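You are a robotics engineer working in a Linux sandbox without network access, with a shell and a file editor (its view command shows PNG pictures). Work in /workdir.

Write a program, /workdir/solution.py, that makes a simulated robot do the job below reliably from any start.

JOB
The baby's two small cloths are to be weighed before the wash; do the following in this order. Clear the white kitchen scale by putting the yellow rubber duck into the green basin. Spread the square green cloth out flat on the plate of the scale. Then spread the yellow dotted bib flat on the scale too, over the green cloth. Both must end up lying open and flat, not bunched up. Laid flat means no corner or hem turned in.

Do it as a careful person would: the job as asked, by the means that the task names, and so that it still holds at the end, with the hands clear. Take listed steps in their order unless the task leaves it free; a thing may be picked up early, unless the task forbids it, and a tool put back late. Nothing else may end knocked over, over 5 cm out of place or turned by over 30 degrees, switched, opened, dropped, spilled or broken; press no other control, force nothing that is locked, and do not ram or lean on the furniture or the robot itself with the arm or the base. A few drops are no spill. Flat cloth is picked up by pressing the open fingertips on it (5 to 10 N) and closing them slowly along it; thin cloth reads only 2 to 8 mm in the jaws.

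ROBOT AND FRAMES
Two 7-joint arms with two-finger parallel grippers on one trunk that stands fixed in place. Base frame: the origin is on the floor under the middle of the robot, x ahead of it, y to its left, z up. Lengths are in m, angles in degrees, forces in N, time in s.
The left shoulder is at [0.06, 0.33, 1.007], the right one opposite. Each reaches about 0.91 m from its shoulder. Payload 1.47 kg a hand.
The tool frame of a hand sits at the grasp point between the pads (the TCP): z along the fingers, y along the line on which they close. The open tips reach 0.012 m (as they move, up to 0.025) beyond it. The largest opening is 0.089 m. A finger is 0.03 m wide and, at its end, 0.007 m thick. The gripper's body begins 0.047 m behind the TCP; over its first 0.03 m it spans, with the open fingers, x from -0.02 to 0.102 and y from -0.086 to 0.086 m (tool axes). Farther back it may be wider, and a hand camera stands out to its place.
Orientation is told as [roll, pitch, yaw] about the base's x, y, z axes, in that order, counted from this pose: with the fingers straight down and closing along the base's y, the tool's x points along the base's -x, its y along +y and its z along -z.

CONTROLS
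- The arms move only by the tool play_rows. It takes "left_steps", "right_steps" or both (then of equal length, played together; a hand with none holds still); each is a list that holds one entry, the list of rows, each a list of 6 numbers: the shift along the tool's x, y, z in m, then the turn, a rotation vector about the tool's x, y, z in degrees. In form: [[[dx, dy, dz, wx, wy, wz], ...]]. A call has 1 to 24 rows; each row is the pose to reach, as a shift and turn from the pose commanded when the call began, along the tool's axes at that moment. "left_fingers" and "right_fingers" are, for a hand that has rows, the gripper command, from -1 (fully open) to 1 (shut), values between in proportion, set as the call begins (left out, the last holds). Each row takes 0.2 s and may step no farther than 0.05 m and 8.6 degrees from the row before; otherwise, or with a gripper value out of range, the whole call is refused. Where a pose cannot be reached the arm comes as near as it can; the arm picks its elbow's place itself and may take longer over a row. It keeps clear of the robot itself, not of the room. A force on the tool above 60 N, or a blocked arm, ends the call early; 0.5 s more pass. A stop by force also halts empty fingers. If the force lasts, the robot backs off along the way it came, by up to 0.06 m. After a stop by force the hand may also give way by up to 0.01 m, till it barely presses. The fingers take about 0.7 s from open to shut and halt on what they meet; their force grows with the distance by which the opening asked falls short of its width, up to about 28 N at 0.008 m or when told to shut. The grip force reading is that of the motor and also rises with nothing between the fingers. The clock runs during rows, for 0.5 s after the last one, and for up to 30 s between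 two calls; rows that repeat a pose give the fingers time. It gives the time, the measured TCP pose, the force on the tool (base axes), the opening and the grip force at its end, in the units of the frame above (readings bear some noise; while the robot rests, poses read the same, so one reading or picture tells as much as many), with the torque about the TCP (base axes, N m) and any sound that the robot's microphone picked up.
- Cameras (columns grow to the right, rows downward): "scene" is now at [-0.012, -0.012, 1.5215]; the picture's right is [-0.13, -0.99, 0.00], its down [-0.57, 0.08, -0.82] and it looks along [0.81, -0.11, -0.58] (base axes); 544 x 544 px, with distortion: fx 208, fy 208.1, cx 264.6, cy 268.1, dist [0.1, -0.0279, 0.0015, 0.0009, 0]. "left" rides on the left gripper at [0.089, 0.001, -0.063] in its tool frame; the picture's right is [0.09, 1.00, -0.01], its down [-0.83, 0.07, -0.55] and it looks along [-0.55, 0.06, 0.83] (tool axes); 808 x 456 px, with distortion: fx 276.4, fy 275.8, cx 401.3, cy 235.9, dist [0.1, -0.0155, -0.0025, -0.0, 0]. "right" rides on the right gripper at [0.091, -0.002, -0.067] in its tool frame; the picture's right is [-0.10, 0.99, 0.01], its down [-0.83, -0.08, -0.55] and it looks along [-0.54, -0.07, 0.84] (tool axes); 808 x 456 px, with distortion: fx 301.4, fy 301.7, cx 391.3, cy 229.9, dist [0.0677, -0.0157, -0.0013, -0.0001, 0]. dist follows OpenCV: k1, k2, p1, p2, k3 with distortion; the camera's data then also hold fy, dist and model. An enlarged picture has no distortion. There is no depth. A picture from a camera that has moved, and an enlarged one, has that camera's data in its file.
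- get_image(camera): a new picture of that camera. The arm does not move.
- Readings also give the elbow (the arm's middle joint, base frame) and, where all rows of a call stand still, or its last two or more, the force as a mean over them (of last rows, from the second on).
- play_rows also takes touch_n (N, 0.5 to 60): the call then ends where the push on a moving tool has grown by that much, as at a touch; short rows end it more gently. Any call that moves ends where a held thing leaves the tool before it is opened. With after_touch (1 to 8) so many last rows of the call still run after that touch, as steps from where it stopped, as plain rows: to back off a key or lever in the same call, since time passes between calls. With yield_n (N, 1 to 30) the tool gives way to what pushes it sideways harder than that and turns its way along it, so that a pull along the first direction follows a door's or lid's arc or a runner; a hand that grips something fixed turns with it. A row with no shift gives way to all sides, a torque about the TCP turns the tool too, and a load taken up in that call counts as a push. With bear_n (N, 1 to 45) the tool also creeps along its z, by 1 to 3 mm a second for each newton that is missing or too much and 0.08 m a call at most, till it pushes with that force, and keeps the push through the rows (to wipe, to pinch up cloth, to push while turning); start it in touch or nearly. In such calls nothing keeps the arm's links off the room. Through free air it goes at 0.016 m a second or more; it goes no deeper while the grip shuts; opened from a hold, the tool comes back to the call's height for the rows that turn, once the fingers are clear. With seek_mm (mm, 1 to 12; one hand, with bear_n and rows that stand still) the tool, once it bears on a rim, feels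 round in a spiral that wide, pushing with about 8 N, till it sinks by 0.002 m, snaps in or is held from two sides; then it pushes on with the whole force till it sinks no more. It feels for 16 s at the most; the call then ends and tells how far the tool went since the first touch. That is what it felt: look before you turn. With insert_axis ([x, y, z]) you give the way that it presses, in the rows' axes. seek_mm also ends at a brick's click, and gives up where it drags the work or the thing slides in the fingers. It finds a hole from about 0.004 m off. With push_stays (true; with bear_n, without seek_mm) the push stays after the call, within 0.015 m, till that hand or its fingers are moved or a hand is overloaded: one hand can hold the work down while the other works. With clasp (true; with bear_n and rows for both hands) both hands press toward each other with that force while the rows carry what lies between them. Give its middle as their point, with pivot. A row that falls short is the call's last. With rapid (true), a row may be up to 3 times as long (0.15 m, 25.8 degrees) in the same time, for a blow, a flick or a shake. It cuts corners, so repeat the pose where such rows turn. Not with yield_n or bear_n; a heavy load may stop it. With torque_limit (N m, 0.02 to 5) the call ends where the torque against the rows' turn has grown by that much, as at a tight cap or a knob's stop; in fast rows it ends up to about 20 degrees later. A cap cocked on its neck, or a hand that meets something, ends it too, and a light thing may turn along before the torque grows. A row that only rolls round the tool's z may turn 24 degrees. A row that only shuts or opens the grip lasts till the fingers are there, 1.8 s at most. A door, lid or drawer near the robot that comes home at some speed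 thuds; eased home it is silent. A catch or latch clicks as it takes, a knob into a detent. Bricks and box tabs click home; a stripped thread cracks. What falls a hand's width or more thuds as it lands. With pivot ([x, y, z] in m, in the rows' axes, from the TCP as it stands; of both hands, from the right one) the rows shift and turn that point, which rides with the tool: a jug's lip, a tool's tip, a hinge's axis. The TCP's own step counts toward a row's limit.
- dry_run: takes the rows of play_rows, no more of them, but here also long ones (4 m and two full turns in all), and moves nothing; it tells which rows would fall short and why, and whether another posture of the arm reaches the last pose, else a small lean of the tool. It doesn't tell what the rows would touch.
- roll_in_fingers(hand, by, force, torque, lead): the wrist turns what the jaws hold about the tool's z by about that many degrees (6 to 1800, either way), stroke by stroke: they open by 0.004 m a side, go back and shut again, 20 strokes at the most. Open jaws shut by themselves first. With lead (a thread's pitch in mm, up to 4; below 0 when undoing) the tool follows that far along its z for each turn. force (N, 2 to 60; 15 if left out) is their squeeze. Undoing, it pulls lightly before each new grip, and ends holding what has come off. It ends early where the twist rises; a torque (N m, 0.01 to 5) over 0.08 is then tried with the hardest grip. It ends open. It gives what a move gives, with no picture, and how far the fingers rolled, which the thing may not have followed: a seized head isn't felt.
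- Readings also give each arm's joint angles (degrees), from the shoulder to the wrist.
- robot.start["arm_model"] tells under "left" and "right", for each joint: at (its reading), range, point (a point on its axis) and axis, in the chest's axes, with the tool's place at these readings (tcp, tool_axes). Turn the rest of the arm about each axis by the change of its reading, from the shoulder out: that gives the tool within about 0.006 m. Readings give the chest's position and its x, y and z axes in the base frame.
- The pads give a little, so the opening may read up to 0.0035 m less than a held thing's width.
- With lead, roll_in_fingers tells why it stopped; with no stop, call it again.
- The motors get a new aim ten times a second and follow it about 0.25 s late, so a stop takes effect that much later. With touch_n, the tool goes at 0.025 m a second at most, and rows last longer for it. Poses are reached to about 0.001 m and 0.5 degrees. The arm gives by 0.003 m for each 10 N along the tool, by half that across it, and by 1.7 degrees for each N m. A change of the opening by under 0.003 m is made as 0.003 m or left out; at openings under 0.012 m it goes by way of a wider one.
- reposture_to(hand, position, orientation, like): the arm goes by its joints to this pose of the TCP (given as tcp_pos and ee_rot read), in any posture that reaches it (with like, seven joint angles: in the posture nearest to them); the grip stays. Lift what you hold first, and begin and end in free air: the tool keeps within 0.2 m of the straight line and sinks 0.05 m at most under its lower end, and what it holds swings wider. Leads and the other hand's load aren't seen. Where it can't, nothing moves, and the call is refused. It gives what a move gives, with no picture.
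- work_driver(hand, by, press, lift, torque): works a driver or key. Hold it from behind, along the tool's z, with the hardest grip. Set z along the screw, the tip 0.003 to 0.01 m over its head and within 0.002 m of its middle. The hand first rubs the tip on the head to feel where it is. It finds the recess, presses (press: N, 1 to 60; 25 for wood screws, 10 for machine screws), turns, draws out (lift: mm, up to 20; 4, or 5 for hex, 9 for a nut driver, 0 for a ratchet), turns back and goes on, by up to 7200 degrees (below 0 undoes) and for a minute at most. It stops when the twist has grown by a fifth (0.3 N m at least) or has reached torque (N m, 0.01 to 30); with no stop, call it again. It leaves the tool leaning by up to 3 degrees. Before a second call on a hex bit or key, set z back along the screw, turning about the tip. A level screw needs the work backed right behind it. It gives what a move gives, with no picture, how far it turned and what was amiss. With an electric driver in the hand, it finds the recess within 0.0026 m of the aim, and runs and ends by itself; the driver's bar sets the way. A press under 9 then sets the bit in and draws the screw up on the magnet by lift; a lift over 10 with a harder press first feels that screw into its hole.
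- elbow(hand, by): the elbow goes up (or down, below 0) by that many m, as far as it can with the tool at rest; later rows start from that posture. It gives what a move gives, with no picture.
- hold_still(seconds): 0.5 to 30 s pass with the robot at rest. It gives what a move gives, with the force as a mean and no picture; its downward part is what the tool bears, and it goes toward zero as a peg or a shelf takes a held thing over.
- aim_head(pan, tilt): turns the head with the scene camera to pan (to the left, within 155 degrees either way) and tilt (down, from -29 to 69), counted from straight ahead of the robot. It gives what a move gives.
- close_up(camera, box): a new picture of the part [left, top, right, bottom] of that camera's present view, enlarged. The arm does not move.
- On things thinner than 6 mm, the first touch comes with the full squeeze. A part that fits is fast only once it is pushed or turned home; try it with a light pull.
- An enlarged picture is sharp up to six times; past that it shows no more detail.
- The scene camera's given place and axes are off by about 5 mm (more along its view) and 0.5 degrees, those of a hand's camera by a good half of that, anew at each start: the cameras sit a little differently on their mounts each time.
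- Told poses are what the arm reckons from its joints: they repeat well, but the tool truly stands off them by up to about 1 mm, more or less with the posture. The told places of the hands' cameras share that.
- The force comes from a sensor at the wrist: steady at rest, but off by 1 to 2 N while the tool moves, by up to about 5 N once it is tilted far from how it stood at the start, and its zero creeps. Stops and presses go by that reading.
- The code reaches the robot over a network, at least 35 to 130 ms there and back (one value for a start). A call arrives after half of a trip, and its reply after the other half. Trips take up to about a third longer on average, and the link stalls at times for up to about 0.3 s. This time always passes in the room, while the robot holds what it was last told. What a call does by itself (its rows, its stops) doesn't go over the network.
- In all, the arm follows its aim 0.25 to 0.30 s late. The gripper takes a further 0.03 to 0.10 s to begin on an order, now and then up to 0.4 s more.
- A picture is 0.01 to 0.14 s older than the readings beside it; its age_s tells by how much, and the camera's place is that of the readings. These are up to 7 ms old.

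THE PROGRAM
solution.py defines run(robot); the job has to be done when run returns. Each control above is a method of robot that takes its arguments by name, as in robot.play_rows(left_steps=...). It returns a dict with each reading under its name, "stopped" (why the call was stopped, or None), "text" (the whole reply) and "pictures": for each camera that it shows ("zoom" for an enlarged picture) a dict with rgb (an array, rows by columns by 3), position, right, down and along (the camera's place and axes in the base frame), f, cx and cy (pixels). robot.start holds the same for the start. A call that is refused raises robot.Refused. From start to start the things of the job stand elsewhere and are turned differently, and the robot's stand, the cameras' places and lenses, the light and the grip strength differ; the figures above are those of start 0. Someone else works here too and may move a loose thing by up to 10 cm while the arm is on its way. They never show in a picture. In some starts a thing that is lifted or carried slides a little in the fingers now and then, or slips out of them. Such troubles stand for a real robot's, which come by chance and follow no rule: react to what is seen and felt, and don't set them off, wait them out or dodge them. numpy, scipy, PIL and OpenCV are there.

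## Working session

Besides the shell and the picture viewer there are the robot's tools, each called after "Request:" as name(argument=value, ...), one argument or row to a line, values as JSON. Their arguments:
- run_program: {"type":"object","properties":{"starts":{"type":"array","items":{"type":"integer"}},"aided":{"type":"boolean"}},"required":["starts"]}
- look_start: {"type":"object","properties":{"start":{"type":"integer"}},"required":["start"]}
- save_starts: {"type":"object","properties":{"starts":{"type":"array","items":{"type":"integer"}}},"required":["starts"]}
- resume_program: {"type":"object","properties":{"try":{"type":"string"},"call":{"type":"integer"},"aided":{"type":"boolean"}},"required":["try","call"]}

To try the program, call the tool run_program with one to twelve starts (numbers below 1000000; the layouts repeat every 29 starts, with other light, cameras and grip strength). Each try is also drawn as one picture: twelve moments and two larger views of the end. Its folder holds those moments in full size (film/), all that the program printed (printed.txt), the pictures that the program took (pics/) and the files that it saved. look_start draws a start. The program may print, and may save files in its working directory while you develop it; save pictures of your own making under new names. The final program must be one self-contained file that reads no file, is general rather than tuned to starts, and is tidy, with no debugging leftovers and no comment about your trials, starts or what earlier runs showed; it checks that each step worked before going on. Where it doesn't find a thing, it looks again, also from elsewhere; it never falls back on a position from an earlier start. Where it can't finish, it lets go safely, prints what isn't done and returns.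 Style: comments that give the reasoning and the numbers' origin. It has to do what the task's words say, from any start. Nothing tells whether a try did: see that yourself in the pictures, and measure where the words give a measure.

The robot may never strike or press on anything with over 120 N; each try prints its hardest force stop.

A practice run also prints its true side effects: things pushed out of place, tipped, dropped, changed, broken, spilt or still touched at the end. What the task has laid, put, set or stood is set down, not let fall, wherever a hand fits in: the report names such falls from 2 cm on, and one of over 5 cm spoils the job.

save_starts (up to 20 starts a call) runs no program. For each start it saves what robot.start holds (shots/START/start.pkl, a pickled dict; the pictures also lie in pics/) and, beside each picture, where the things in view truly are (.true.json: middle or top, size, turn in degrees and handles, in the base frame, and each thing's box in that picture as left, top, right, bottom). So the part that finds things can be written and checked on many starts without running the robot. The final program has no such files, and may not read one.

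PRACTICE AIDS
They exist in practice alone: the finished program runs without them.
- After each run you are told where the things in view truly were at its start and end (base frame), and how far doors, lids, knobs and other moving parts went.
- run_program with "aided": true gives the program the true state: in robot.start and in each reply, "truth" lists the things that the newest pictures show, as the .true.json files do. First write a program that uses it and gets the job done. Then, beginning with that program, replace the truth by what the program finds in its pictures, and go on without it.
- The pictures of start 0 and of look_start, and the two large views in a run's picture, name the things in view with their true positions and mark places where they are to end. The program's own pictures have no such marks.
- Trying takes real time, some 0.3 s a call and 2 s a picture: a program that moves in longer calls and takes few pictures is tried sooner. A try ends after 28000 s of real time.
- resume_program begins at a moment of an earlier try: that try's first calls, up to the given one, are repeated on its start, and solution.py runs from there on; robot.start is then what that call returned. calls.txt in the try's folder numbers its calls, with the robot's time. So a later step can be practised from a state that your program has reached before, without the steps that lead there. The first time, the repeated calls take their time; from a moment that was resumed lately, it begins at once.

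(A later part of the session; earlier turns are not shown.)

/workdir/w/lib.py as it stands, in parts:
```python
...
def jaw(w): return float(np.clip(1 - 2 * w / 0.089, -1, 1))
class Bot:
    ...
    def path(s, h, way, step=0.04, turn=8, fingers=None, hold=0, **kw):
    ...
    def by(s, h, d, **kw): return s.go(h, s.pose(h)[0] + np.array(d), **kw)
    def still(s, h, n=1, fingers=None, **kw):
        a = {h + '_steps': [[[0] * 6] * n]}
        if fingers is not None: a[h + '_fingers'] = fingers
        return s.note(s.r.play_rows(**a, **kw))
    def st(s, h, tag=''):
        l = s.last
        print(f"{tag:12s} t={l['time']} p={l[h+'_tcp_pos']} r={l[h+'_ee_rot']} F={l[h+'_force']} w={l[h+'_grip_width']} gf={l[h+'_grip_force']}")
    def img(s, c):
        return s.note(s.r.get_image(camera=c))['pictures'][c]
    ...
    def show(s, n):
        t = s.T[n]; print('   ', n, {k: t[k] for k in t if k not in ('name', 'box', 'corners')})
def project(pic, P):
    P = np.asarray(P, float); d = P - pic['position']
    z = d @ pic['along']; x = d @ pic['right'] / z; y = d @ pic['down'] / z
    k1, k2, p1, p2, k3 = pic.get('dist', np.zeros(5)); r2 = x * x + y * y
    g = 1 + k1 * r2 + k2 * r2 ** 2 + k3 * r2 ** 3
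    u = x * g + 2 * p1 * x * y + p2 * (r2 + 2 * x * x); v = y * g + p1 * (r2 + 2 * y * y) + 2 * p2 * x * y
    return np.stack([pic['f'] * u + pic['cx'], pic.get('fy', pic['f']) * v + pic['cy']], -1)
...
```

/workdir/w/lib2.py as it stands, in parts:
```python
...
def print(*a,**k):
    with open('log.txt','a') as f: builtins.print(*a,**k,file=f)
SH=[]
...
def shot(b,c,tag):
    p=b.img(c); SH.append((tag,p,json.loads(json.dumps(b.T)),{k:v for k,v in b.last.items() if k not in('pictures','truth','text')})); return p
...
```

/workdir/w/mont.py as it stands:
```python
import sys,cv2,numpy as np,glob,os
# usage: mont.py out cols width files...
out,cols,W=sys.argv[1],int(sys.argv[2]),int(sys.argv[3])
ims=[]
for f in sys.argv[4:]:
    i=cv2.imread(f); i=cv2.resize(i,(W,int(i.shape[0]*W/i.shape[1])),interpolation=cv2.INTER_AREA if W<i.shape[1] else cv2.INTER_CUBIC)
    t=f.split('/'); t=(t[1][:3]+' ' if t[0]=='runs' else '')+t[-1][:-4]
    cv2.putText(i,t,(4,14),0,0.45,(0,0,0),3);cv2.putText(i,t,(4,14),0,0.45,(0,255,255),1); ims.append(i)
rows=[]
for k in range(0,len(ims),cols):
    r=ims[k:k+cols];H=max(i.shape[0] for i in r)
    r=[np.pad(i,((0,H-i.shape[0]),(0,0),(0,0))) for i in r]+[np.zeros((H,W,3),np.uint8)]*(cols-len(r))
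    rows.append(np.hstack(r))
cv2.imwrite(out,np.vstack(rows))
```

```bash
cd /workdir && cat w/e6.py && cat w/rec.py && python3 w/rec.py 008
```

```text
def state(b,n,z):
    t=b.T[n]; c,a,L=frame(t); return dict(open=t['lies_open'],top=round(t['top_z']-z,4),c=[round(x,4) for x in c[:2]],a=round(a,1),L=round(L,4))
def frame(t):
    c=np.array(t['own_corners']); e=(c[2]-c[1])+(c[3]-c[0]); f=(c[0]-c[1])+(c[3]-c[2])
    a=(np.degrees(np.arctan2(e[1],e[0]))+np.degrees(np.arctan2(f[1],f[0]))-90)/2
    return c.mean(0),a,np.linalg.norm(e)/2
def transfer(b,n,v,z0,P,a2,L,tag,zc,h='left'):
    T=b.T; lean,w,mode=v['lean'],v['w'],v['mode']; skew=v.get('skew',0); roll=v.get('roll',0)
    c,a,L1=frame(T[n]); oc=np.array(T[n]['own_corners']); m=(oc[0]+oc[1])/2
    if n=='baby bib': m=m-unit(a)*0.005
    R=tool(h,a+skew,lean,roll); ins=v['ins']+w/2*np.cos(np.radians(skew))
    g=m+unit(a)*ins; g[2]=z0; tip=TIP*[min(1,lean/15),1,1]
    if stretch(h,g-R@tip,R)>0.645: print('too far'); return None
    b.path(h,[(g+0.06*UP-R@tip,R),(g+0.016*UP-R@tip,R)],fingers=jaw(w),step=0.04)
    b.go(h,g-0.01*UP-R@tip,R,step=0.003,touch_n=2)
    b.still(h,4,bear_n=v['F'],insert_axis=[float(x) for x in R.T@-UP]); b.st(h,'bear')
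    b.still(h,1,1); b.st(h,'shut'); rec=dict(v,tag=tag,w0=b.last[h+'_grip_width'],gf=b.last[h+'_grip_force'])
    Lh=L-ins-(w/2-0.004)*np.cos(np.radians(skew))
    R2=tool(h,a2+skew,lean,roll); u=unit(a2); hem=P+u*L/2; end=hem-u*Lh
    at=lambda d,z: np.r_[(hem+u*d)[:2],z]-R2@tip
    if mode=='low':
        H=0.05 if skew else 0.072
        b.path(h,[(g+H*UP+unit(a)*(H-0.04)*(skew==0 and roll==0)-R@tip,R)],step=0.012)
    else:
        b.path(h,[(g+0.04*UP+unit(a)*0.005-R@tip,R),(g+unit(a)*0.05+(Lh+(0.04 if mode=='short' else 0.022))*UP-R@tip,R)],step=0.014)
    b.st(h,'up'); rec['w1']=b.last[h+'_grip_width']
    if rec['w1']>0.001:
        if mode=='short':
            b.go(h,at(0.012,max(P[2]+Lh+0.02,z0+Lh+0.025)),R2,step=0.012)
            way=[at(0.008,P[2]+Lh+0.012),at(-0.025,P[2]+Lh-0.015)]
        elif mode=='runway':
            b.go(h,at(0.085,zc+Lh+0.018),R2,step=0.012)
            way=[at(0.02,zc+Lh-0.015),at(-0.04,zc+Lh-0.012)]
        else:
            b.go(h,at(0.03 if n=='baby bib' else 0.01,zc+H+0.01),R2,step=0.012)
            way=[at(-0.05,zc+H+0.012)]
        shot(b,h,tag+'_hang'); rec['hang']=T[n]['lies_open']; rec['w2']=b.last[h+'_grip_width']
        b.path(h,[(x,R2) for x in way+[at(0.015-Lh,P[2]+0.04),at(-Lh,P[2]+0.005+v['rel'])]],step=0.010)
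        shot(b,h,tag+'_down')
        b.still(h,1,jaw(0.042))
    b.by(h,0.04*UP,step=0.02)
    view(b,h,P,0.24,tag+'_laid')
    rec.update(state(b,n,P[2])); e=np.r_[rec['c'],0]-P; rec['e']=[round(e@unit(a2),4),round(e@unit(a2+90),4),round(rec['a']-a2,1)]
    rec['green']=state(b,'wiping cloth',T['kitchen scale pan']['top'][2])
    print('REC',json.dumps(rec)); return rec
def run(robot):
    b = Bot(robot); T=b.T; rng=np.random.default_rng(int(robot.start['left_tcp_pos'][0]*1e4))
    z0=T['drip basin']['foot_top_z'][0]
    for k in range(2):
        duck_aided(b); view(b,'left',T['kitchen scale pan']['top'],0.33,'all')
        if np.linalg.norm(np.array(T['rubber duck']['centre'])-T['drip basin']['centre'])<0.06: break
    def V(): return dict(lean=float(rng.choice([0,6])),w=float(rng.choice([0.026,0.032])),ins=round(rng.uniform(-0.009,0.001),4),rel=float(rng.choice([0.012,0.018])),F=7,mode=str(rng.choice(['short','runway','low'])))
    FAR=[dict(lean=25,skew=90,w=0.024,ins=0.008),dict(lean=28,skew=55,w=0.024,ins=0.004),dict(lean=35,roll=9,skew=10,w=0.022,ins=-0.004)]
    pan=T['kitchen scale pan']; P=np.array(pan['top']); a2=pan['yaw']+90
    cg,ag,Lg=frame(T['wiping cloth']); c,a,Lb=frame(T['baby bib']); Lb+=0.01
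    home=np.array([P[0]+0.10,P[1]+0.19,z0]); cg[2]=z0
    G='wiping cloth'; B='baby bib'; on=lambda n:np.linalg.norm(np.array(T[n]['centre'])-P)<0.07
    try:
        for k,i in enumerate(rng.permutation(3)[:2]):
            transfer(b,G,dict(FAR[i],rel=0.008,F=7,mode='low'),z0,P,a2,Lg,f'far{k}',z0)
            if on(G): transfer(b,G,dict(V(),lean=6,mode='short'),P[2],cg,ag,Lg,f'back{k}',z0)
        transfer(b,G,V(),z0,P,a2,Lg,'g0',z0)
        for k in range(5):
            if T[G]['lies_open']<0.9 or not on(G): break
            if on(B): transfer(b,B,dict(lean=12,w=0.018,ins=-0.002,rel=0.008,F=3,mode='short'),P[2]+0.005,home,0,Lb,f'off{k}',z0)
            else: transfer(b,B,V(),z0,P+0.005*UP,a2,Lb,f'on{k}',z0)
    finally:
        pickle.dump(SH,open('shots.pkl','wb'))
import sys,glob,json
R=[]
for f in sorted(glob.glob(f'runs/{sys.argv[1]}_*/log.txt')):
    g=None
    for l in open(f):
        if l.startswith('REC'):
            r=json.loads(l[4:]); r['s']=f.split('start')[1].split('/')[0]; r['gm']=0 if g is None else 1e3*((g[0]-r['green']['c'][0])**2+(g[1]-r['green']['c'][1])**2)**.5; g=r['green']['c']; R.append(r)
for kind in ('far','back','g','on','off'):
    for r in sorted([r for r in R if r['tag'][:-1]==kind],key=lambda r:(r['mode'],r['lean'],r['w'],r['ins'])):
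        print(f"{r['s']:>2} {r['tag']} {r['mode']} l{r['lean']:.0f} w{r['w']*1e3:.0f} i{r['ins']*1e3:.0f} r{r['rel']*1e3:.0f}| {r['w1']*1e3:.1f}| {r['open']} t{r['top']*1e3:.0f} e{r['e'][0]*1e3:.0f},{r['e'][1]*1e3:.0f},{r['e'][2]:.0f}"+(f"| G{r['green']['open']} t{r['green']['top']*1e3:.0f} m{r['gm']:.0f}" if kind[0]=='o' else ''))
 1 far0 low l25 w24 i8 r8| 2.9| 0.76 t20 e22,9,0
16 far0 low l25 w24 i8 r8| 4.0| 0.78 t21 e23,6,-0
18 far0 low l25 w24 i8 r8| 3.4| 0.79 t23 e22,9,-4
19 far1 low l25 w24 i8 r8| 4.8| 0.47 t27 e-6,28,4
 7 far1 low l25 w24 i8 r8| 0.0| 1.0 t-11 e171,32,-1
 1 far1 low l28 w24 i4 r8| 6.0| 0.44 t29 e-6,36,-20
10 far1 low l28 w24 i4 r8| 4.8| 0.83 t15 e10,20,2
15 far0 low l28 w24 i4 r8| 4.8| 0.81 t20 e32,6,-2
16 far1 low l28 w24 i4 r8| 4.0| 0.68 t20 e-2,10,12
19 far0 low l28 w24 i4 r8| 4.5| 0.86 t19 e34,6,-0
 3 far0 low l28 w24 i4 r8| 4.4| 0.78 t18 e30,5,-10
 8 far1 low l28 w24 i4 r8| 3.1| 0.69 t21 e22,21,-1
10 far0 low l35 w22 i-4 r8| 2.8| 1.0 t7 e-3,-5,-3
13 far0 low l35 w22 i-4 r8| 2.9| 1.0 t6 e-1,-2,-2
15 far1 low l35 w22 i-4 r8| 3.3| 0.62 t22 e2,1,-10
18 far1 low l35 w22 i-4 r8| 0.0| 0.95 t1 e236,-82,-10
 3 far1 low l35 w22 i-4 r8| 3.2| 0.55 t14 e7,-2,-25
 7 far0 low l35 w22 i-4 r8| 0.0| 1.0 t-11 e171,32,-1
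 8 far0 low l35 w22 i-4 r8| 3.1| 0.96 t13 e8,2,-1
 3 back1 short l6 w26 i-7 r18| 2.3| 0.8 t22 e-20,-4,5
15 back0 short l6 w26 i-4 r18| 7.7| 0.64 t18 e50,0,-4
 3 back0 short l6 w26 i-4 r18| 8.0| 0.6 t17 e-22,-3,-14
 1 back0 short l6 w26 i-0 r18| 6.7| 0.58 t21 e7,11,14
10 back0 short l6 w26 i-0 r12| 4.8| 0.79 t21 e24,-8,1
19 back0 short l6 w32 i-8 r12| 5.8| 0.58 t20 e-32,-7,-23
 8 back0 short l6 w32 i-7 r12| 6.7| 0.67 t20 e36,-9,-4
18 back0 short l6 w32 i-7 r18| 6.1| 0.96 t17 e59,-10,4
15 back1 short l6 w32 i-6 r12| 6.4| 0.63 t19 e78,-12,2
19 back1 short l6 w32 i-6 r12| 8.0| 0.63 t29 e9,-11,6
 8 back1 short l6 w32 i-5 r18| 8.4| 0.57 t25 e60,1,1
16 back1 short l6 w32 i-4 r12| 7.6| 0.72 t17 e11,2,-5
16 back0 short l6 w32 i-4 r18| 4.3| 0.92 t17 e-12,6,-2
10 back1 short l6 w32 i-3 r18| 6.8| 0.65 t18 e20,3,27
 1 back1 short l6 w32 i-1 r12| 6.0| 0.64 t30 e28,4,-13
13 back0 short l6 w32 i0 r12| 6.7| 0.38 t28 e33,-10,-81
16 g0 low l0 w32 i1 r18| 6.8| 0.56 t31 e-0,-14,-6
 1 g0 low l6 w32 i-5 r18| 4.3| 0.74 t23 e-11,-20,-3
18 g0 runway l0 w32 i-9 r12| 7.6| 1.0 t7 e-19,11,-7
 3 g0 runway l6 w32 i-1 r12| 6.9| 0.82 t23 e-1,-17,-11
19 g0 short l0 w26 i-6 r12| 6.1| 0.47 t27 e8,-18,-9
10 g0 short l0 w26 i-5 r18| 6.8| 0.88 t19 e-6,-8,-7
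 8 g0 short l0 w32 i-3 r12| 4.8| 0.63 t24 e-6,0,8
 7 g0 short l6 w26 i-4 r12| 0.0| 1.0 t-11 e171,32,-1
18 on2 low l0 w26 i-9 r12| 3.4| 1.0 t8 e-1,-5,-3| G1.0 t8 m2
18 on0 low l0 w26 i-5 r18| 3.4| 1.0 t8 e-2,-7,-6| G1.0 t6 m0
18 on4 low l0 w32 i-2 r18| 6.5| 1.0 t8 e-5,-0,1| G1.0 t6 m0
18 off1 short l12 w18 i-2 r8| 3.0| 1.0 t8 e-1,-6,-5| G1.0 t7 m7
18 off3 short l12 w18 i-2 r8| 3.4| 1.0 t8 e-1,-8,-5| G1.0 t7 m4
```

```bash
cd /workdir && grep -v REC runs/008_start7/log.txt | cut -c1-150 | head -30; echo; grep -v REC runs/008_start13/log.txt | cut -c1-150 | head -14; ls runs/008_start7; cat w/pick.py w/sh.py w/sweep.py
```

```text
grip         t=9.1 p=[0.5339, 0.0587, 0.8125] r=[-0.1, -0.2, -90.8] F=[-0.1, 0.3, 0.0] w=0.0 gf=23.1
  stopped: stopped in row 5 (right hand): the force on the tool changed by as much as was asked; the commanded pose now lies on the row's line, as far
grip         t=32.2 p=[0.5072, 0.1488, 0.9323] r=[-0.1, -0.1, 70.6] F=[-0.1, 0.1, 0.0] w=0.0 gf=22.2
view miss all 25 0 0.07613456880346636 ['left hand out of reach, approached as far as the arm can: row 6 (row 6: the arm would meet the other arm; sho
bear         t=51.4 p=[0.513, 0.1885, 1.0089] r=[-1.4, 18.8, 82.1] F=[-0.2, 0.1, -0.1] w=0.022 gf=0.1
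shut         t=52.6 p=[0.5131, 0.1885, 1.009] r=[-1.4, 18.8, 82.1] F=[-0.1, 0.0, 0.2] w=0.0 gf=22.4
up           t=53.5 p=[0.517, 0.1851, 1.0048] r=[-1.9, 19.2, 82.4] F=[0.1, 0.2, 0.2] w=0.0 gf=23.2
view miss far0_laid 25 0 0.13955809968745783 ['left hand out of reach, approached as far as the arm can: row 1 (row 1: the arm would meet the other ar
bear         t=63.9 p=[0.5174, 0.185, 1.0309] r=[-1.9, 19.3, 82.5] F=[-0.1, 0.1, 0.0] w=0.0236 gf=0.0
shut         t=64.9 p=[0.5174, 0.185, 1.031] r=[-1.9, 19.3, 82.5] F=[-0.3, 0.0, -0.1] w=0.0 gf=22.2
up           t=65.7 p=[0.5179, 0.185, 1.0301] r=[-1.9, 19.3, 83.0] F=[-0.2, 0.0, 0.0] w=0.0 gf=23.0
view miss far1_laid 25 0 0.16127700833087444 ['left hand out of reach, approached as far as the arm can: row 1 (row 1: the arm would meet the other ar
bear         t=75.5 p=[0.5189, 0.1841, 1.0683] r=[-1.9, 19.3, 83.0] F=[-0.3, 0.0, 0.0] w=0.0256 gf=0.1
shut         t=77.0 p=[0.5189, 0.1841, 1.0683] r=[-1.9, 19.2, 83.0] F=[-0.2, -0.1, 0.0] w=0.0 gf=22.9
up           t=79.7 p=[0.5485, 0.1982, 1.1406] r=[-1.8, 19.2, 83.0] F=[-0.4, -0.1, -0.2] w=0.0 gf=22.4
view miss g0_laid 25 0 0.1810228094595374 ['left hand out of reach, approached as far as the arm can: row 3 (row 3: the arm would meet the other arm; 

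grip         t=9.2 p=[0.5454, 0.1229, 0.8135] r=[0.0, -0.2, -91.1] F=[0.1, 0.1, 0.0] w=0.0635 gf=23.7
  stopped: stopped in row 5 (right hand): the held thing left the tool; the commanded pose is now the measured one
  stopped: stopped in row 16 (right hand): the force on the tool changed by as much as was asked; the commanded pose now lies on the row's line, as fa
grip         t=34.8 p=[0.5421, 0.1429, 0.8124] r=[-0.1, 0.4, -94.9] F=[-0.3, 0.0, 0.2] w=0.0635 gf=24.0
  stopped: stopped in row 10 (right hand): the held thing left the tool; the commanded pose is now the measured one
  stopped: stopped in row 10 (right hand): the force on the tool changed by as much as was asked; the commanded pose now lies on the row's line, as fa
  stopped: stopped in row 6 (left hand): the force on the tool changed by as much as was asked; the commanded pose now lies on the row's line, as far 
bear         t=58.2 p=[0.6603, 0.1453, 0.7993] r=[-10.9, 34.5, 89.8] F=[-3.8, 0.6, 8.2] w=0.0223 gf=1.2
shut         t=59.5 p=[0.6605, 0.1452, 0.798] r=[-11.2, 34.5, 89.6] F=[-1.5, 0.6, 6.0] w=0.0029 gf=24.0
up           t=61.0 p=[0.6593, 0.1452, 0.8407] r=[-10.9, 34.5, 89.8] F=[-0.4, -0.2, 0.0] w=0.0029 gf=23.9
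  stopped: stopped in row 7 (left hand): the force on the tool changed by as much as was asked; the commanded pose now lies on the row's line, as far 
bear         t=75.9 p=[0.4968, 0.1155, 0.8127] r=[-0.2, 6.0, 87.5] F=[-1.0, 1.1, 8.1] w=0.0325 gf=1.0
shut         t=81.5 p=[0.4974, 0.1153, 0.8137] r=[-0.2, 6.1, 87.3] F=[0.0, 0.9, 7.4] w=0.0067 gf=7.1
up           t=84.4 p=[0.5441, 0.1145, 0.9458] r=[0.1, 6.1, 87.3] F=[-0.3, -0.1, -0.1] w=0.0067 gf=6.4
calls.txt
film
film.png
log.txt
pics
printed.txt
shots.pkl
solution.py
import sys,pickle,cv2,numpy as np
# pick.py cols W run:start:tag ...   (tag may end with ! for uncropped)
cols,W=int(sys.argv[1]),int(sys.argv[2]); ims=[]; C={}
for a in sys.argv[3:]:
    run,s,tags=a.split(':')
    if (run,s) not in C: C={(run,s):{x[0]:x[1] for x in pickle.load(open(f'runs/{run}_start{s}/shots.pkl','rb'))}}
    for t in tags.split(','):
        i=C[run,s][t]['rgb'][...,::-1]
        if i.shape[1]==808: i=i[30:430,200:600]
        i=cv2.resize(i,(W,W),interpolation=cv2.INTER_AREA)
        cv2.putText(i,f'{s} {t}',(3,12),0,0.42,(0,0,0),3);cv2.putText(i,f'{s} {t}',(3,12),0,0.42,(0,255,255),1); ims.append(i)
ims+=[ims[0]*0]*(-len(ims)%cols)
cv2.imwrite('w/o.png',np.vstack([np.hstack(ims[k:k+cols]) for k in range(0,len(ims),cols)]))
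import sys,pickle,cv2,numpy as np
# sh.py run starts tags [W] [crop]
run,starts,tags=sys.argv[1],sys.argv[2].split(','),sys.argv[3].split(',')
W=int(sys.argv[4]) if len(sys.argv)>4 else 240
crop=len(sys.argv)<=5
rows=[]
for s in starts:
    S=pickle.load(open(f'runs/{run}_start{s}/shots.pkl','rb')); D={x[0]:x[1] for x in S}; r=[]
    for t in tags:
        i=D[t]['rgb'][...,::-1] if t in D else np.zeros((456,808,3),np.uint8)
        if crop and i.shape[1]==808: i=i[30:430,200:600]
        i=cv2.resize(i,(W,W if crop else W*456//808),interpolation=cv2.INTER_AREA)
        cv2.putText(i,f'{s} {t}',(3,12),0,0.42,(0,0,0),3);cv2.putText(i,f'{s} {t}',(3,12),0,0.42,(0,255,255),1); r.append(i)
    rows.append(np.hstack(r))
cv2.imwrite('w/o.png',np.vstack(rows))
import sys; sys.path.insert(0,'w')
from lib import *
import time
def ortho(pic,img,xs,ys,z):
    X,Y=np.meshgrid(xs,ys,indexing='ij'); P=np.stack([X,Y,np.full_like(X,z)],-1)
    uv=project(pic,P).astype(np.float32); d=P-pic['position']
    ok=(d@pic['along']>0.5*np.linalg.norm(d,axis=-1))&(uv[...,0]>0)&(uv[...,1]>0)&(uv[...,0]<img.shape[1]-1)&(uv[...,1]<img.shape[0]-1)
    return cv2.remap(img,uv[...,0],uv[...,1],cv2.INTER_LINEAR,borderMode=cv2.BORDER_REPLICATE),ok
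def sweep(pics,zs):
    xs=np.arange(0.35,0.95,0.004);ys=np.arange(-0.4,0.5,0.004)
    L=[cv2.GaussianBlur(np.log(p['rgb'].astype(np.float32)+10),(0,0),1.0) for p in pics]
    S=[]
    for z in zs:
        A=[];ok=True
        for p,l in zip(pics,L):
            a,o=ortho(p,l,xs,ys,z); ok=ok&o
            a=a-cv2.GaussianBlur(a,(0,0),3); a/=np.sqrt(cv2.GaussianBlur((a*a).sum(-1),(0,0),4)+1e-4)[...,None]; A.append(a)
        S.append((A[0]*A[1]).sum(-1)[ok].mean())
    return np.array(S)
for s in range(20):
    d=pickle.load(open(f'shots/{s}/start.pkl','rb'));P=d['pictures']
    z0=[t for t in json.load(open(f'shots/{s}/pics/000_scene.true.json'))['things'] if t['name']=='drip basin'][0]['foot_top_z'][0]
    zs=np.arange(0.62,0.92,0.003);t=time.time();S=sweep([P['left'],P['right']],zs);k=S.argmax()
    cam=[(rot('xyz',d[h+'_ee_rot'])@DOWN).T@np.c_[P[h]['position']-d[h+'_tcp_pos'],P[h]['along']] for h in('left','right')]
    print(s,z0,f'{zs[k]-z0:+.4f} {S[k]:.2f} second {S[abs(zs-zs[k])>0.02].max():.2f} {time.time()-t:.1f}s',*[(c[:,0].round(3),c[0,1].round(2)) for c in cam],P['left']['f'],P['right']['f'],P['scene']['f'])
```

View /workdir/start0/pics/000_scene.png

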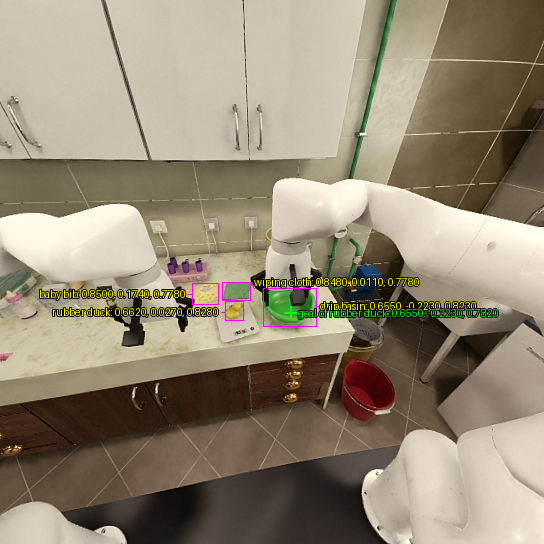

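```bash
cd /workdir && head -30 runs/008_start13/calls.txt | cut -c1-200; python3 - <<'E'
import pickle
for s in (13,7):
    S=pickle.load(open(f'runs/008_start{s}/shots.pkl','rb'))
    for t,p,T,r in S[:2]:
        print(t,{k:v for k,v in T['rubber duck'].items()})
E
python3 w/mont.py w/o.png 2 600 $(ls runs/008_start13/pics/*.png | sed -n '4,7p') $(ls runs/008_start7/pics/*.png | sed -n '4,5p'); ls runs/008_start13/pics | head -20
```

```text
1 2.3 s play_rows
2 5.4 s play_rows
3 5.5 s get_image
4 7.4 s play_rows
5 9.2 s play_rows
6 10.9 s play_rows
7 16.4 s play_rows
8 20.1 s play_rows
9 21.6 s play_rows
10 24.5 s play_rows
11 26.3 s play_rows
12 26.4 s get_image
13 28.3 s play_rows
14 31.2 s play_rows
15 31.3 s get_image
16 33.0 s play_rows
17 34.8 s play_rows
18 37.5 s play_rows
19 43.0 s play_rows
20 45.6 s play_rows
21 47.4 s play_rows
22 50.7 s play_rows
23 52.5 s play_rows
24 52.6 s get_image
25 54.9 s play_rows
26 56.8 s play_rows
27 58.2 s play_rows
28 59.5 s play_rows
29 61.0 s play_rows
30 62.6 s play_rows
all {'name': 'rubber duck', 'centre': [0.541, 0.137, 0.82], 'size': [0.081, 0.064, 0.071], 'yaw': -95.0, 'tilt': 0, 'foot_top_z': [0.785, 0.856]}
all {'name': 'rubber duck', 'centre': [0.532, -0.078, 0.809], 'size': [0.081, 0.064, 0.071], 'yaw': -96.0, 'tilt': 29, 'foot_top_z': [0.754, 0.864]}
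all {'name': 'rubber duck', 'centre': [0.535, 0.29, 0.803], 'size': [0.082, 0.064, 0.071], 'yaw': 106.0, 'tilt': 0, 'foot_top_z': [0.767, 0.838]}
all {'name': 'rubber duck', 'centre': [0.535, 0.29, 0.803], 'size': [0.082, 0.064, 0.071], 'yaw': 106.0, 'tilt': 0, 'foot_top_z': [0.767, 0.838]}
000_left.json
000_left.png
000_right.json
000_right.png
000_scene.json
000_scene.png
004_right.json
004_right.png
016_left.json
016_left.png
020_right.json
020_right.png
032_left.json
032_left.png
041_left.json
041_left.png
043_left.json
043_left.png
048_left.json
048_left.png
```

View /workdir/w/o.png

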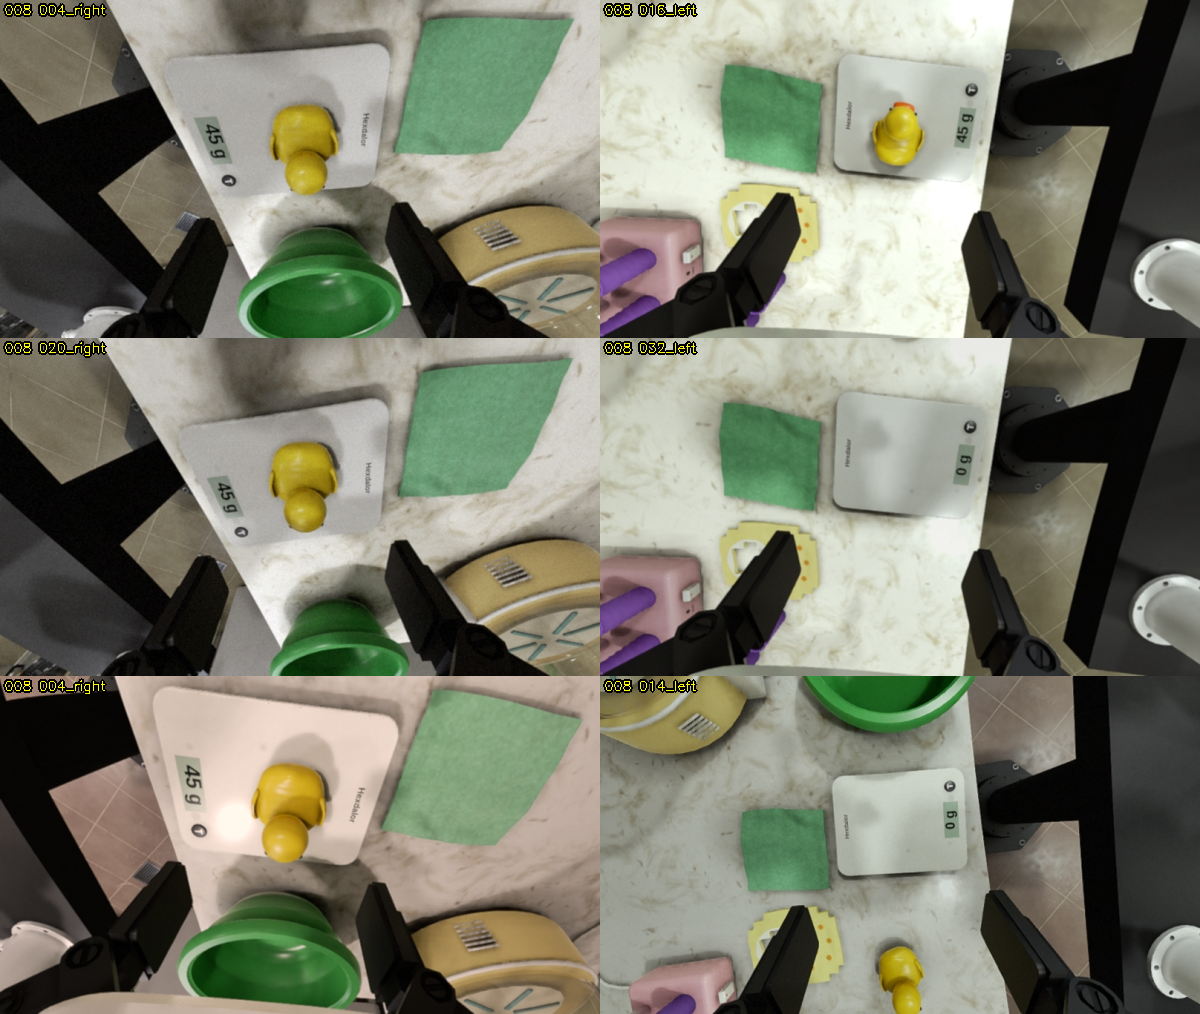

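```bash
cd /workdir && cat > w/e7.py <<'E'
def run(robot):
    b = Bot(robot); T=b.T; h='right'
    shot(b,h,'a'); b.show('rubber duck'); b.st(h)
    for k,w in enumerate([0.072,0.066,0.062,0.058,0.05,0.0]):
        r=b.still(h,1,jaw(w)); shot(b,h,f'w{k}'); b.st(h); b.show('rubber duck')
    pickle.dump(SH,open('shots.pkl','wb'))
E
cat w/lib.py w/lib2.py w/e7.py > solution.py
```

```text
(no output)
```

Request:
resume_program(
  try="008_start7",
  call=4,
  aided=true,
)

```text
start 7: the program ran to its end; ended at 15 s after 13 calls; force stops 0; side effects: none; picture: runs/009_start7/film.png
truly, at the start (base frame, m): rubber duck middle [0.534, 0.054, 0.82], turned -91.0 degrees; drip basin middle [0.528, -0.176, 0.814], turned -83.0 degrees; wiping cloth middle [0.707, 0.081, 0.77], its own corners [[0.642, 0.151, 0.77], [0.639, 0.021, 0.77], [0.769, 0.014, 0.772], [0.772, 0.144, 0.77]], 100% lying open; kitchen scale pan top [0.534, 0.054, 0.784], turned -91.0 degrees; baby bib middle [0.702, 0.243, 0.77], its own corners [[0.636, 0.29, 0.77], [0.647, 0.19, 0.77], [0.77, 0.197, 0.77], [0.759, 0.297, 0.77]], 100% lying open; kitchen scale tare button middle [0.435, 0.004, 0.785], slid to -0.0 (shut 0.0, open 0.002); kitchen scale middle [0.517, 0.054, 0.776], turned -91.0 degrees; baby clothes washer timer middle [0.702, -0.22, 0.805], turned to 0.0 degrees (shut 0.0, open 270.0)
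truly, at the end (base frame, m): rubber duck middle [0.535, 0.29, 0.803], turned 106.0 degrees; drip basin middle [0.528, -0.176, 0.814], turned -83.0 degrees; wiping cloth middle [0.707, 0.081, 0.77], its own corners [[0.642, 0.151, 0.77], [0.639, 0.021, 0.77], [0.769, 0.014, 0.772], [0.772, 0.144, 0.77]], 100% lying open; kitchen scale pan top [0.534, 0.054, 0.784], turned -91.0 degrees; baby bib middle [0.702, 0.243, 0.77], its own corners [[0.636, 0.29, 0.77], [0.647, 0.19, 0.77], [0.77, 0.197, 0.77], [0.759, 0.297, 0.77]], 100% lying open; kitchen scale middle [0.517, 0.054, 0.776], turned -91.0 degrees; kitchen scale tare button middle [0.435, 0.004, 0.785], slid to -0.0 (shut 0.0, open 0.002); baby clothes washer timer middle [0.702, -0.22, 0.805], turned to 0.0 degrees (shut 0.0, open 270.0); roller heater switch middle [0.802, 0.288, 0.797], turned to -0.0 degrees (shut 0.0, open 18.0); teething ring middle [0.659, 0.489, 0.773]; top right drawer unit drawer middle [0.627, -0.171, 0.552], slid to 0.0 (shut 0.0, open 0.469); heated roller middle [0.762, 0.343, 0.796], turned -80.0 degrees; heated roller middle [0.734, 0.417, 0.796], turned -87.0 degrees; heated roller middle [0.843, 0.285, 0.848], turned -87.0 degrees; folded glasses middle [0.681, 0.623, 0.787], turned -87.0 degrees; baby clothes washer middle [0.852, -0.212, 0.889], turned -87.0 degrees
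truly, parts that move: kitchen scale tare button slides from 0 (shut) to 2 (open) mm: -0 at the start, -0 to -0 on the way, -0 at the end; baby clothes washer timer turns from 0 (shut) to 270 (open) degrees: 0 at the start, 0 to 0 on the way, 0 at the end; ultrasonic cleaner start button slides from 0 (shut) to 4 (open) mm: -0 at the start, -0 to -0 on the way, -0 at the end; roller heater switch turns from 0 (shut) to 18 (open) degrees: -0 at the start, -0 to -0 on the way, -0 at the end; baby clothes washer lid turns from 0 (shut) to 100 (open) degrees: -0 at the start, -0 to -0 on the way, -0 at the end; top right drawer unit drawer slides from 0 (shut) to 469 (open) mm: 0 at the start, 0 to 0 on the way, 0 at the end
```

```bash
cd /workdir && head -4 runs/009_start7/log.txt | cut -c1-200; cat > w/e7.py <<'E'
def run(robot):
    b = Bot(robot); T=b.T; h='right'
    shot(b,h,'a'); b.show('rubber duck'); b.st(h)
    for k in range(7):
        r=b.by(h,[0,0,-0.016]); shot(b,h,f'w{k}'); b.st(h); b.show('rubber duck')
    pickle.dump(SH,open('shots.pkl','wb'))
E
cat w/lib.py w/lib2.py w/e7.py > solution.py
```

```text
    rubber duck {'centre': [0.516, 0.27, 0.804], 'size': [0.082, 0.064, 0.071], 'yaw': 84.0, 'tilt': 53, 'foot_top_z': [0.747, 0.862]}
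             t=7.7 p=[0.5336, 0.0589, 0.8112] r=[-0.2, -0.3, -90.9] F=[0.1, 0.5, 0.1] w=0.0887 gf=0.0
             t=8.8 p=[0.5336, 0.0584, 0.8125] r=[-0.1, -0.3, -90.8] F=[0.0, 0.3, -0.1] w=0.072 gf=0.0
    rubber duck {'centre': [0.535, 0.29, 0.803], 'size': [0.082, 0.064, 0.071], 'yaw': 106.0, 'tilt': 0, 'foot_top_z': [0.767, 0.838]}
```

Request:
resume_program(
  try="008_start7",
  call=3,
  aided=true,
)

```text
start 7: the program ran to its end; ended at 13 s after 15 calls; force stops 0; side effects: the hand isn't clear of duck; picture: runs/010_start7/film.png
truly, at the start (base frame, m): rubber duck middle [0.534, 0.054, 0.82], turned -91.0 degrees; drip basin middle [0.528, -0.176, 0.814], turned -83.0 degrees; wiping cloth middle [0.707, 0.081, 0.77], its own corners [[0.642, 0.151, 0.77], [0.639, 0.021, 0.77], [0.769, 0.014, 0.772], [0.772, 0.144, 0.77]], 100% lying open; kitchen scale pan top [0.534, 0.054, 0.784], turned -91.0 degrees; baby bib middle [0.702, 0.243, 0.77], its own corners [[0.636, 0.29, 0.77], [0.647, 0.19, 0.77], [0.77, 0.197, 0.77], [0.759, 0.297, 0.77]], 100% lying open; kitchen scale tare button middle [0.435, 0.004, 0.785], slid to -0.0 (shut 0.0, open 0.002); kitchen scale middle [0.517, 0.054, 0.776], turned -91.0 degrees; baby clothes washer timer middle [0.702, -0.22, 0.805], turned to 0.0 degrees (shut 0.0, open 270.0)
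truly, at the end (base frame, m): rubber duck middle [0.451, 0.107, 0.82], turned -104.0 degrees; drip basin middle [0.528, -0.176, 0.814], turned -83.0 degrees; wiping cloth middle [0.707, 0.081, 0.77], its own corners [[0.642, 0.151, 0.77], [0.639, 0.021, 0.77], [0.769, 0.014, 0.772], [0.772, 0.144, 0.77]], 100% lying open; kitchen scale pan top [0.534, 0.054, 0.784], turned -91.0 degrees; baby bib middle [0.702, 0.243, 0.77], its own corners [[0.636, 0.29, 0.77], [0.647, 0.19, 0.77], [0.77, 0.197, 0.77], [0.759, 0.297, 0.77]], 100% lying open; kitchen scale middle [0.517, 0.054, 0.776], turned -91.0 degrees; kitchen scale tare button middle [0.435, 0.004, 0.785], slid to -0.0 (shut 0.0, open 0.002); baby clothes washer timer middle [0.702, -0.22, 0.805], turned to 0.0 degrees (shut 0.0, open 270.0); roller heater switch middle [0.802, 0.288, 0.797], turned to -0.0 degrees (shut 0.0, open 18.0); teething ring middle [0.659, 0.489, 0.773]; top right drawer unit drawer middle [0.627, -0.171, 0.552], slid to 0.0 (shut 0.0, open 0.469); heated roller middle [0.762, 0.343, 0.796], turned -80.0 degrees; heated roller middle [0.734, 0.417, 0.796], turned -87.0 degrees; heated roller middle [0.843, 0.285, 0.848], turned -87.0 degrees; baby clothes washer middle [0.852, -0.212, 0.889], turned -87.0 degrees; folded glasses middle [0.681, 0.623, 0.787], turned -87.0 degrees
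truly, parts that move: kitchen scale tare button slides from 0 (shut) to 2 (open) mm: -0 at the start, -0 to -0 on the way, -0 at the end; baby clothes washer timer turns from 0 (shut) to 270 (open) degrees: 0 at the start, 0 to 0 on the way, 0 at the end; ultrasonic cleaner start button slides from 0 (shut) to 4 (open) mm: -0 at the start, -0 to -0 on the way, -0 at the end; roller heater switch turns from 0 (shut) to 18 (open) degrees: -0 at the start, -0 to -0 on the way, -0 at the end; baby clothes washer lid turns from 0 (shut) to 100 (open) degrees: -0 at the start, -0 to -0 on the way, -0 at the end; top right drawer unit drawer slides from 0 (shut) to 469 (open) mm: 0 at the start, 0 to 0 on the way, 0 at the end
```

```bash
cd /workdir && cat runs/010_start7/log.txt | cut -c1-130
```

```text
    rubber duck {'centre': [0.534, 0.054, 0.82], 'size': [0.082, 0.064, 0.071], 'yaw': -91.0, 'tilt': 0, 'foot_top_z': [0.784, 0.8
             t=6.1 p=[0.5345, 0.059, 0.9291] r=[-0.2, 0.1, -91.0] F=[0.0, 0.1, 0.0] w=0.0887 gf=0.0
             t=7.2 p=[0.5345, 0.0586, 0.9137] r=[-0.1, 0.2, -90.8] F=[0.2, 0.0, 0.0] w=0.0887 gf=0.0
    rubber duck {'centre': [0.534, 0.054, 0.82], 'size': [0.082, 0.064, 0.071], 'yaw': -91.0, 'tilt': 0, 'foot_top_z': [0.784, 0.8
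             t=8.1 p=[0.5344, 0.0585, 0.898] r=[-0.1, 0.2, -90.8] F=[-0.1, 0.2, 0.2] w=0.0887 gf=0.0
    rubber duck {'centre': [0.472, 0.079, 0.82], 'size': [0.082, 0.064, 0.071], 'yaw': -99.0, 'tilt': 0, 'foot_top_z': [0.784, 0.8
             t=9.0 p=[0.5349, 0.0588, 0.8827] r=[-0.1, 0.2, -90.8] F=[0.0, 0.2, 0.2] w=0.0887 gf=0.0
    rubber duck {'centre': [0.469, 0.081, 0.82], 'size': [0.082, 0.064, 0.071], 'yaw': -99.0, 'tilt': 0, 'foot_top_z': [0.784, 0.8
             t=9.9 p=[0.5344, 0.0588, 0.8665] r=[-0.1, 0.2, -90.8] F=[0.0, 0.0, 0.0] w=0.0887 gf=0.1
    rubber duck {'centre': [0.469, 0.081, 0.82], 'size': [0.082, 0.064, 0.071], 'yaw': -99.0, 'tilt': 0, 'foot_top_z': [0.784, 0.8
             t=10.9 p=[0.534, 0.0587, 0.8498] r=[-0.2, 0.2, -90.8] F=[0.1, 0.1, 0.6] w=0.0887 gf=0.1
    rubber duck {'centre': [0.451, 0.107, 0.82], 'size': [0.082, 0.064, 0.071], 'yaw': -104.0, 'tilt': 0, 'foot_top_z': [0.784, 0.
             t=11.8 p=[0.5347, 0.059, 0.8344] r=[-0.1, 0.2, -90.8] F=[0.0, 0.3, 0.0] w=0.0887 gf=0.1
    rubber duck {'centre': [0.451, 0.107, 0.82], 'size': [0.082, 0.064, 0.071], 'yaw': -104.0, 'tilt': 0, 'foot_top_z': [0.784, 0.
             t=12.7 p=[0.5347, 0.0584, 0.8186] r=[-0.1, 0.3, -90.8] F=[0.0, 0.2, -0.1] w=0.0887 gf=0.0
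    rubber duck {'centre': [0.451, 0.107, 0.82], 'size': [0.082, 0.064, 0.071], 'yaw': -104.0, 'tilt': 0, 'foot_top_z': [0.784, 0.
```

```bash
cd /workdir && grep -l "left the tool" runs/*/log.txt runs/*/printed.txt; cat > w/t1.py <<'E'
import sys; sys.path.insert(0,'w')
from lib import *
import time
def ortho(pic,img,xs,ys,z):
    X,Y=np.meshgrid(xs,ys,indexing='ij'); P=np.stack([X,Y,np.full_like(X,z)],-1)
    uv=project(pic,P).astype(np.float32); d=P-pic['position']
    ok=(d@pic['along']>0.5*np.linalg.norm(d,axis=-1))&(uv[...,0]>0)&(uv[...,1]>0)&(uv[...,0]<img.shape[1]-1)&(uv[...,1]<img.shape[0]-1)
    return cv2.remap(img,uv[...,0],uv[...,1],cv2.INTER_LINEAR,borderMode=cv2.BORDER_REPLICATE),ok
def sweep(pics,zs):
    xs=np.arange(0.35,0.95,0.004);ys=np.arange(-0.4,0.6,0.004)
    L=[cv2.GaussianBlur(np.log(p['rgb'].astype(np.float32)+10),(0,0),1.0) for p in pics]
    S=[]
    for z in zs:
        A=[];ok=True
        for p,l in zip(pics,L):
            a,o=ortho(p,l,xs,ys,z); ok=ok&o
            a=a-cv2.GaussianBlur(a,(0,0),3); a/=np.sqrt(cv2.GaussianBlur((a*a).sum(-1),(0,0),4)+1e-4)[...,None]; A.append(a)
        S.append((A[0]*A[1]).sum(-1)[ok].mean())
    return np.array(S)
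ims=[]
for s in (0,14,4,9,5,6,8,10,11,12,13,15):
    D={x[0]:x for x in pickle.load(open(f'runs/006_start{s}/shots.pkl','rb'))}
    T=D['over0'][2]; z0=T['drip basin']['foot_top_z'][0]; zs=np.arange(0.62,0.92,0.002); o=f'{s} {z0}'
    for a,b in (('left0','left1'),('right0','right1'),('left1','over0')):
        S=sweep([D[a][1],D[b][1]],zs);k=S.argmax(); o+=f' | {1e3*(zs[k]-z0):+.0f} {S[k]:.2f}/{S[abs(zs-zs[k])>0.025].max():.2f}'
    print(o, D['over0'][1]['rgb'].shape, round(D['over0'][1]['f']))
    i,ok=ortho(D['over0'][1],D['over0'][1]['rgb'],np.arange(1.05,0.3,-0.003),np.arange(0.6,-0.6,-0.003),z0); ims.append((i*ok[...,None])[...,::-1])
cv2.imwrite('w/o.png',np.vstack([np.hstack(ims[k:k+3]) for k in range(0,12,3)]))
E
python3 w/t1.py; sed -n '/^def run/,/over0/p' w/e4.py
```

```text
runs/008_start13/log.txt
0 0.775 | +1 0.38/0.28 | +5 0.38/0.31 | +27 0.19/0.08 (544, 544, 3) 381
14 0.781 | +1 0.35/0.27 | +5 0.37/0.30 | +21 0.20/0.12 (544, 544, 3) 380
4 0.754 | +2 0.33/0.25 | +6 0.33/0.24 | +40 0.12/0.07 (544, 544, 3) 388
9 0.751 | -7 0.38/0.28 | +13 0.39/0.29 | -9 0.16/0.10 (544, 544, 3) 390
5 0.771 | +5 0.43/0.29 | +11 0.36/0.26 | +7 0.30/0.18 (544, 544, 3) 383
6 0.752 | +2 0.32/0.22 | +2 0.28/0.21 | -110 0.06/0.05 (544, 544, 3) 389
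8 0.757 | +3 0.35/0.24 | +3 0.19/0.17 | +11 0.24/0.10 (544, 544, 3) 389
10 0.766 | +2 0.30/0.18 | +10 0.28/0.24 | -4 0.18/0.07 (544, 544, 3) 385
11 0.754 | +4 0.32/0.18 | +8 0.37/0.27 | +56 0.06/0.05 (544, 544, 3) 391
12 0.75 | +4 0.41/0.27 | +4 0.36/0.23 | +40 0.11/0.09 (544, 544, 3) 391
13 0.768 | +2 0.33/0.19 | +6 0.27/0.19 | -6 0.24/0.14 (544, 544, 3) 385
15 0.755 | +1 0.36/0.21 | +5 0.28/0.20 | +63 0.06/0.05 (544, 544, 3) 389
def run(robot):
    b = Bot(robot); s=which(robot); v=V[s]; print(v); T=b.T
    for c in('left','right'): SH.append((c+'0',robot.start['pictures'][c],json.loads(json.dumps(T)),{}))
    b.note(robot.play_rows(left_steps=[[[0,0.04*k,0,0,0,0] for k in(1,2,3)]],right_steps=[[[0,-0.04*k,0,0,0,0] for k in(1,2,3)]]))
    for c in('left','right'): shot(b,c,c+'1')
    z0=T['drip basin']['foot_top_z'][0]
    park=lambda h:b.go(h,[0.40,0.42*SG[h],z0+0.27],tool(h,0,15),step=0.045)
    park('left');park('right')
    b.note(robot.aim_head(pan=0,tilt=48)); overview(b,z0,'over0')
```

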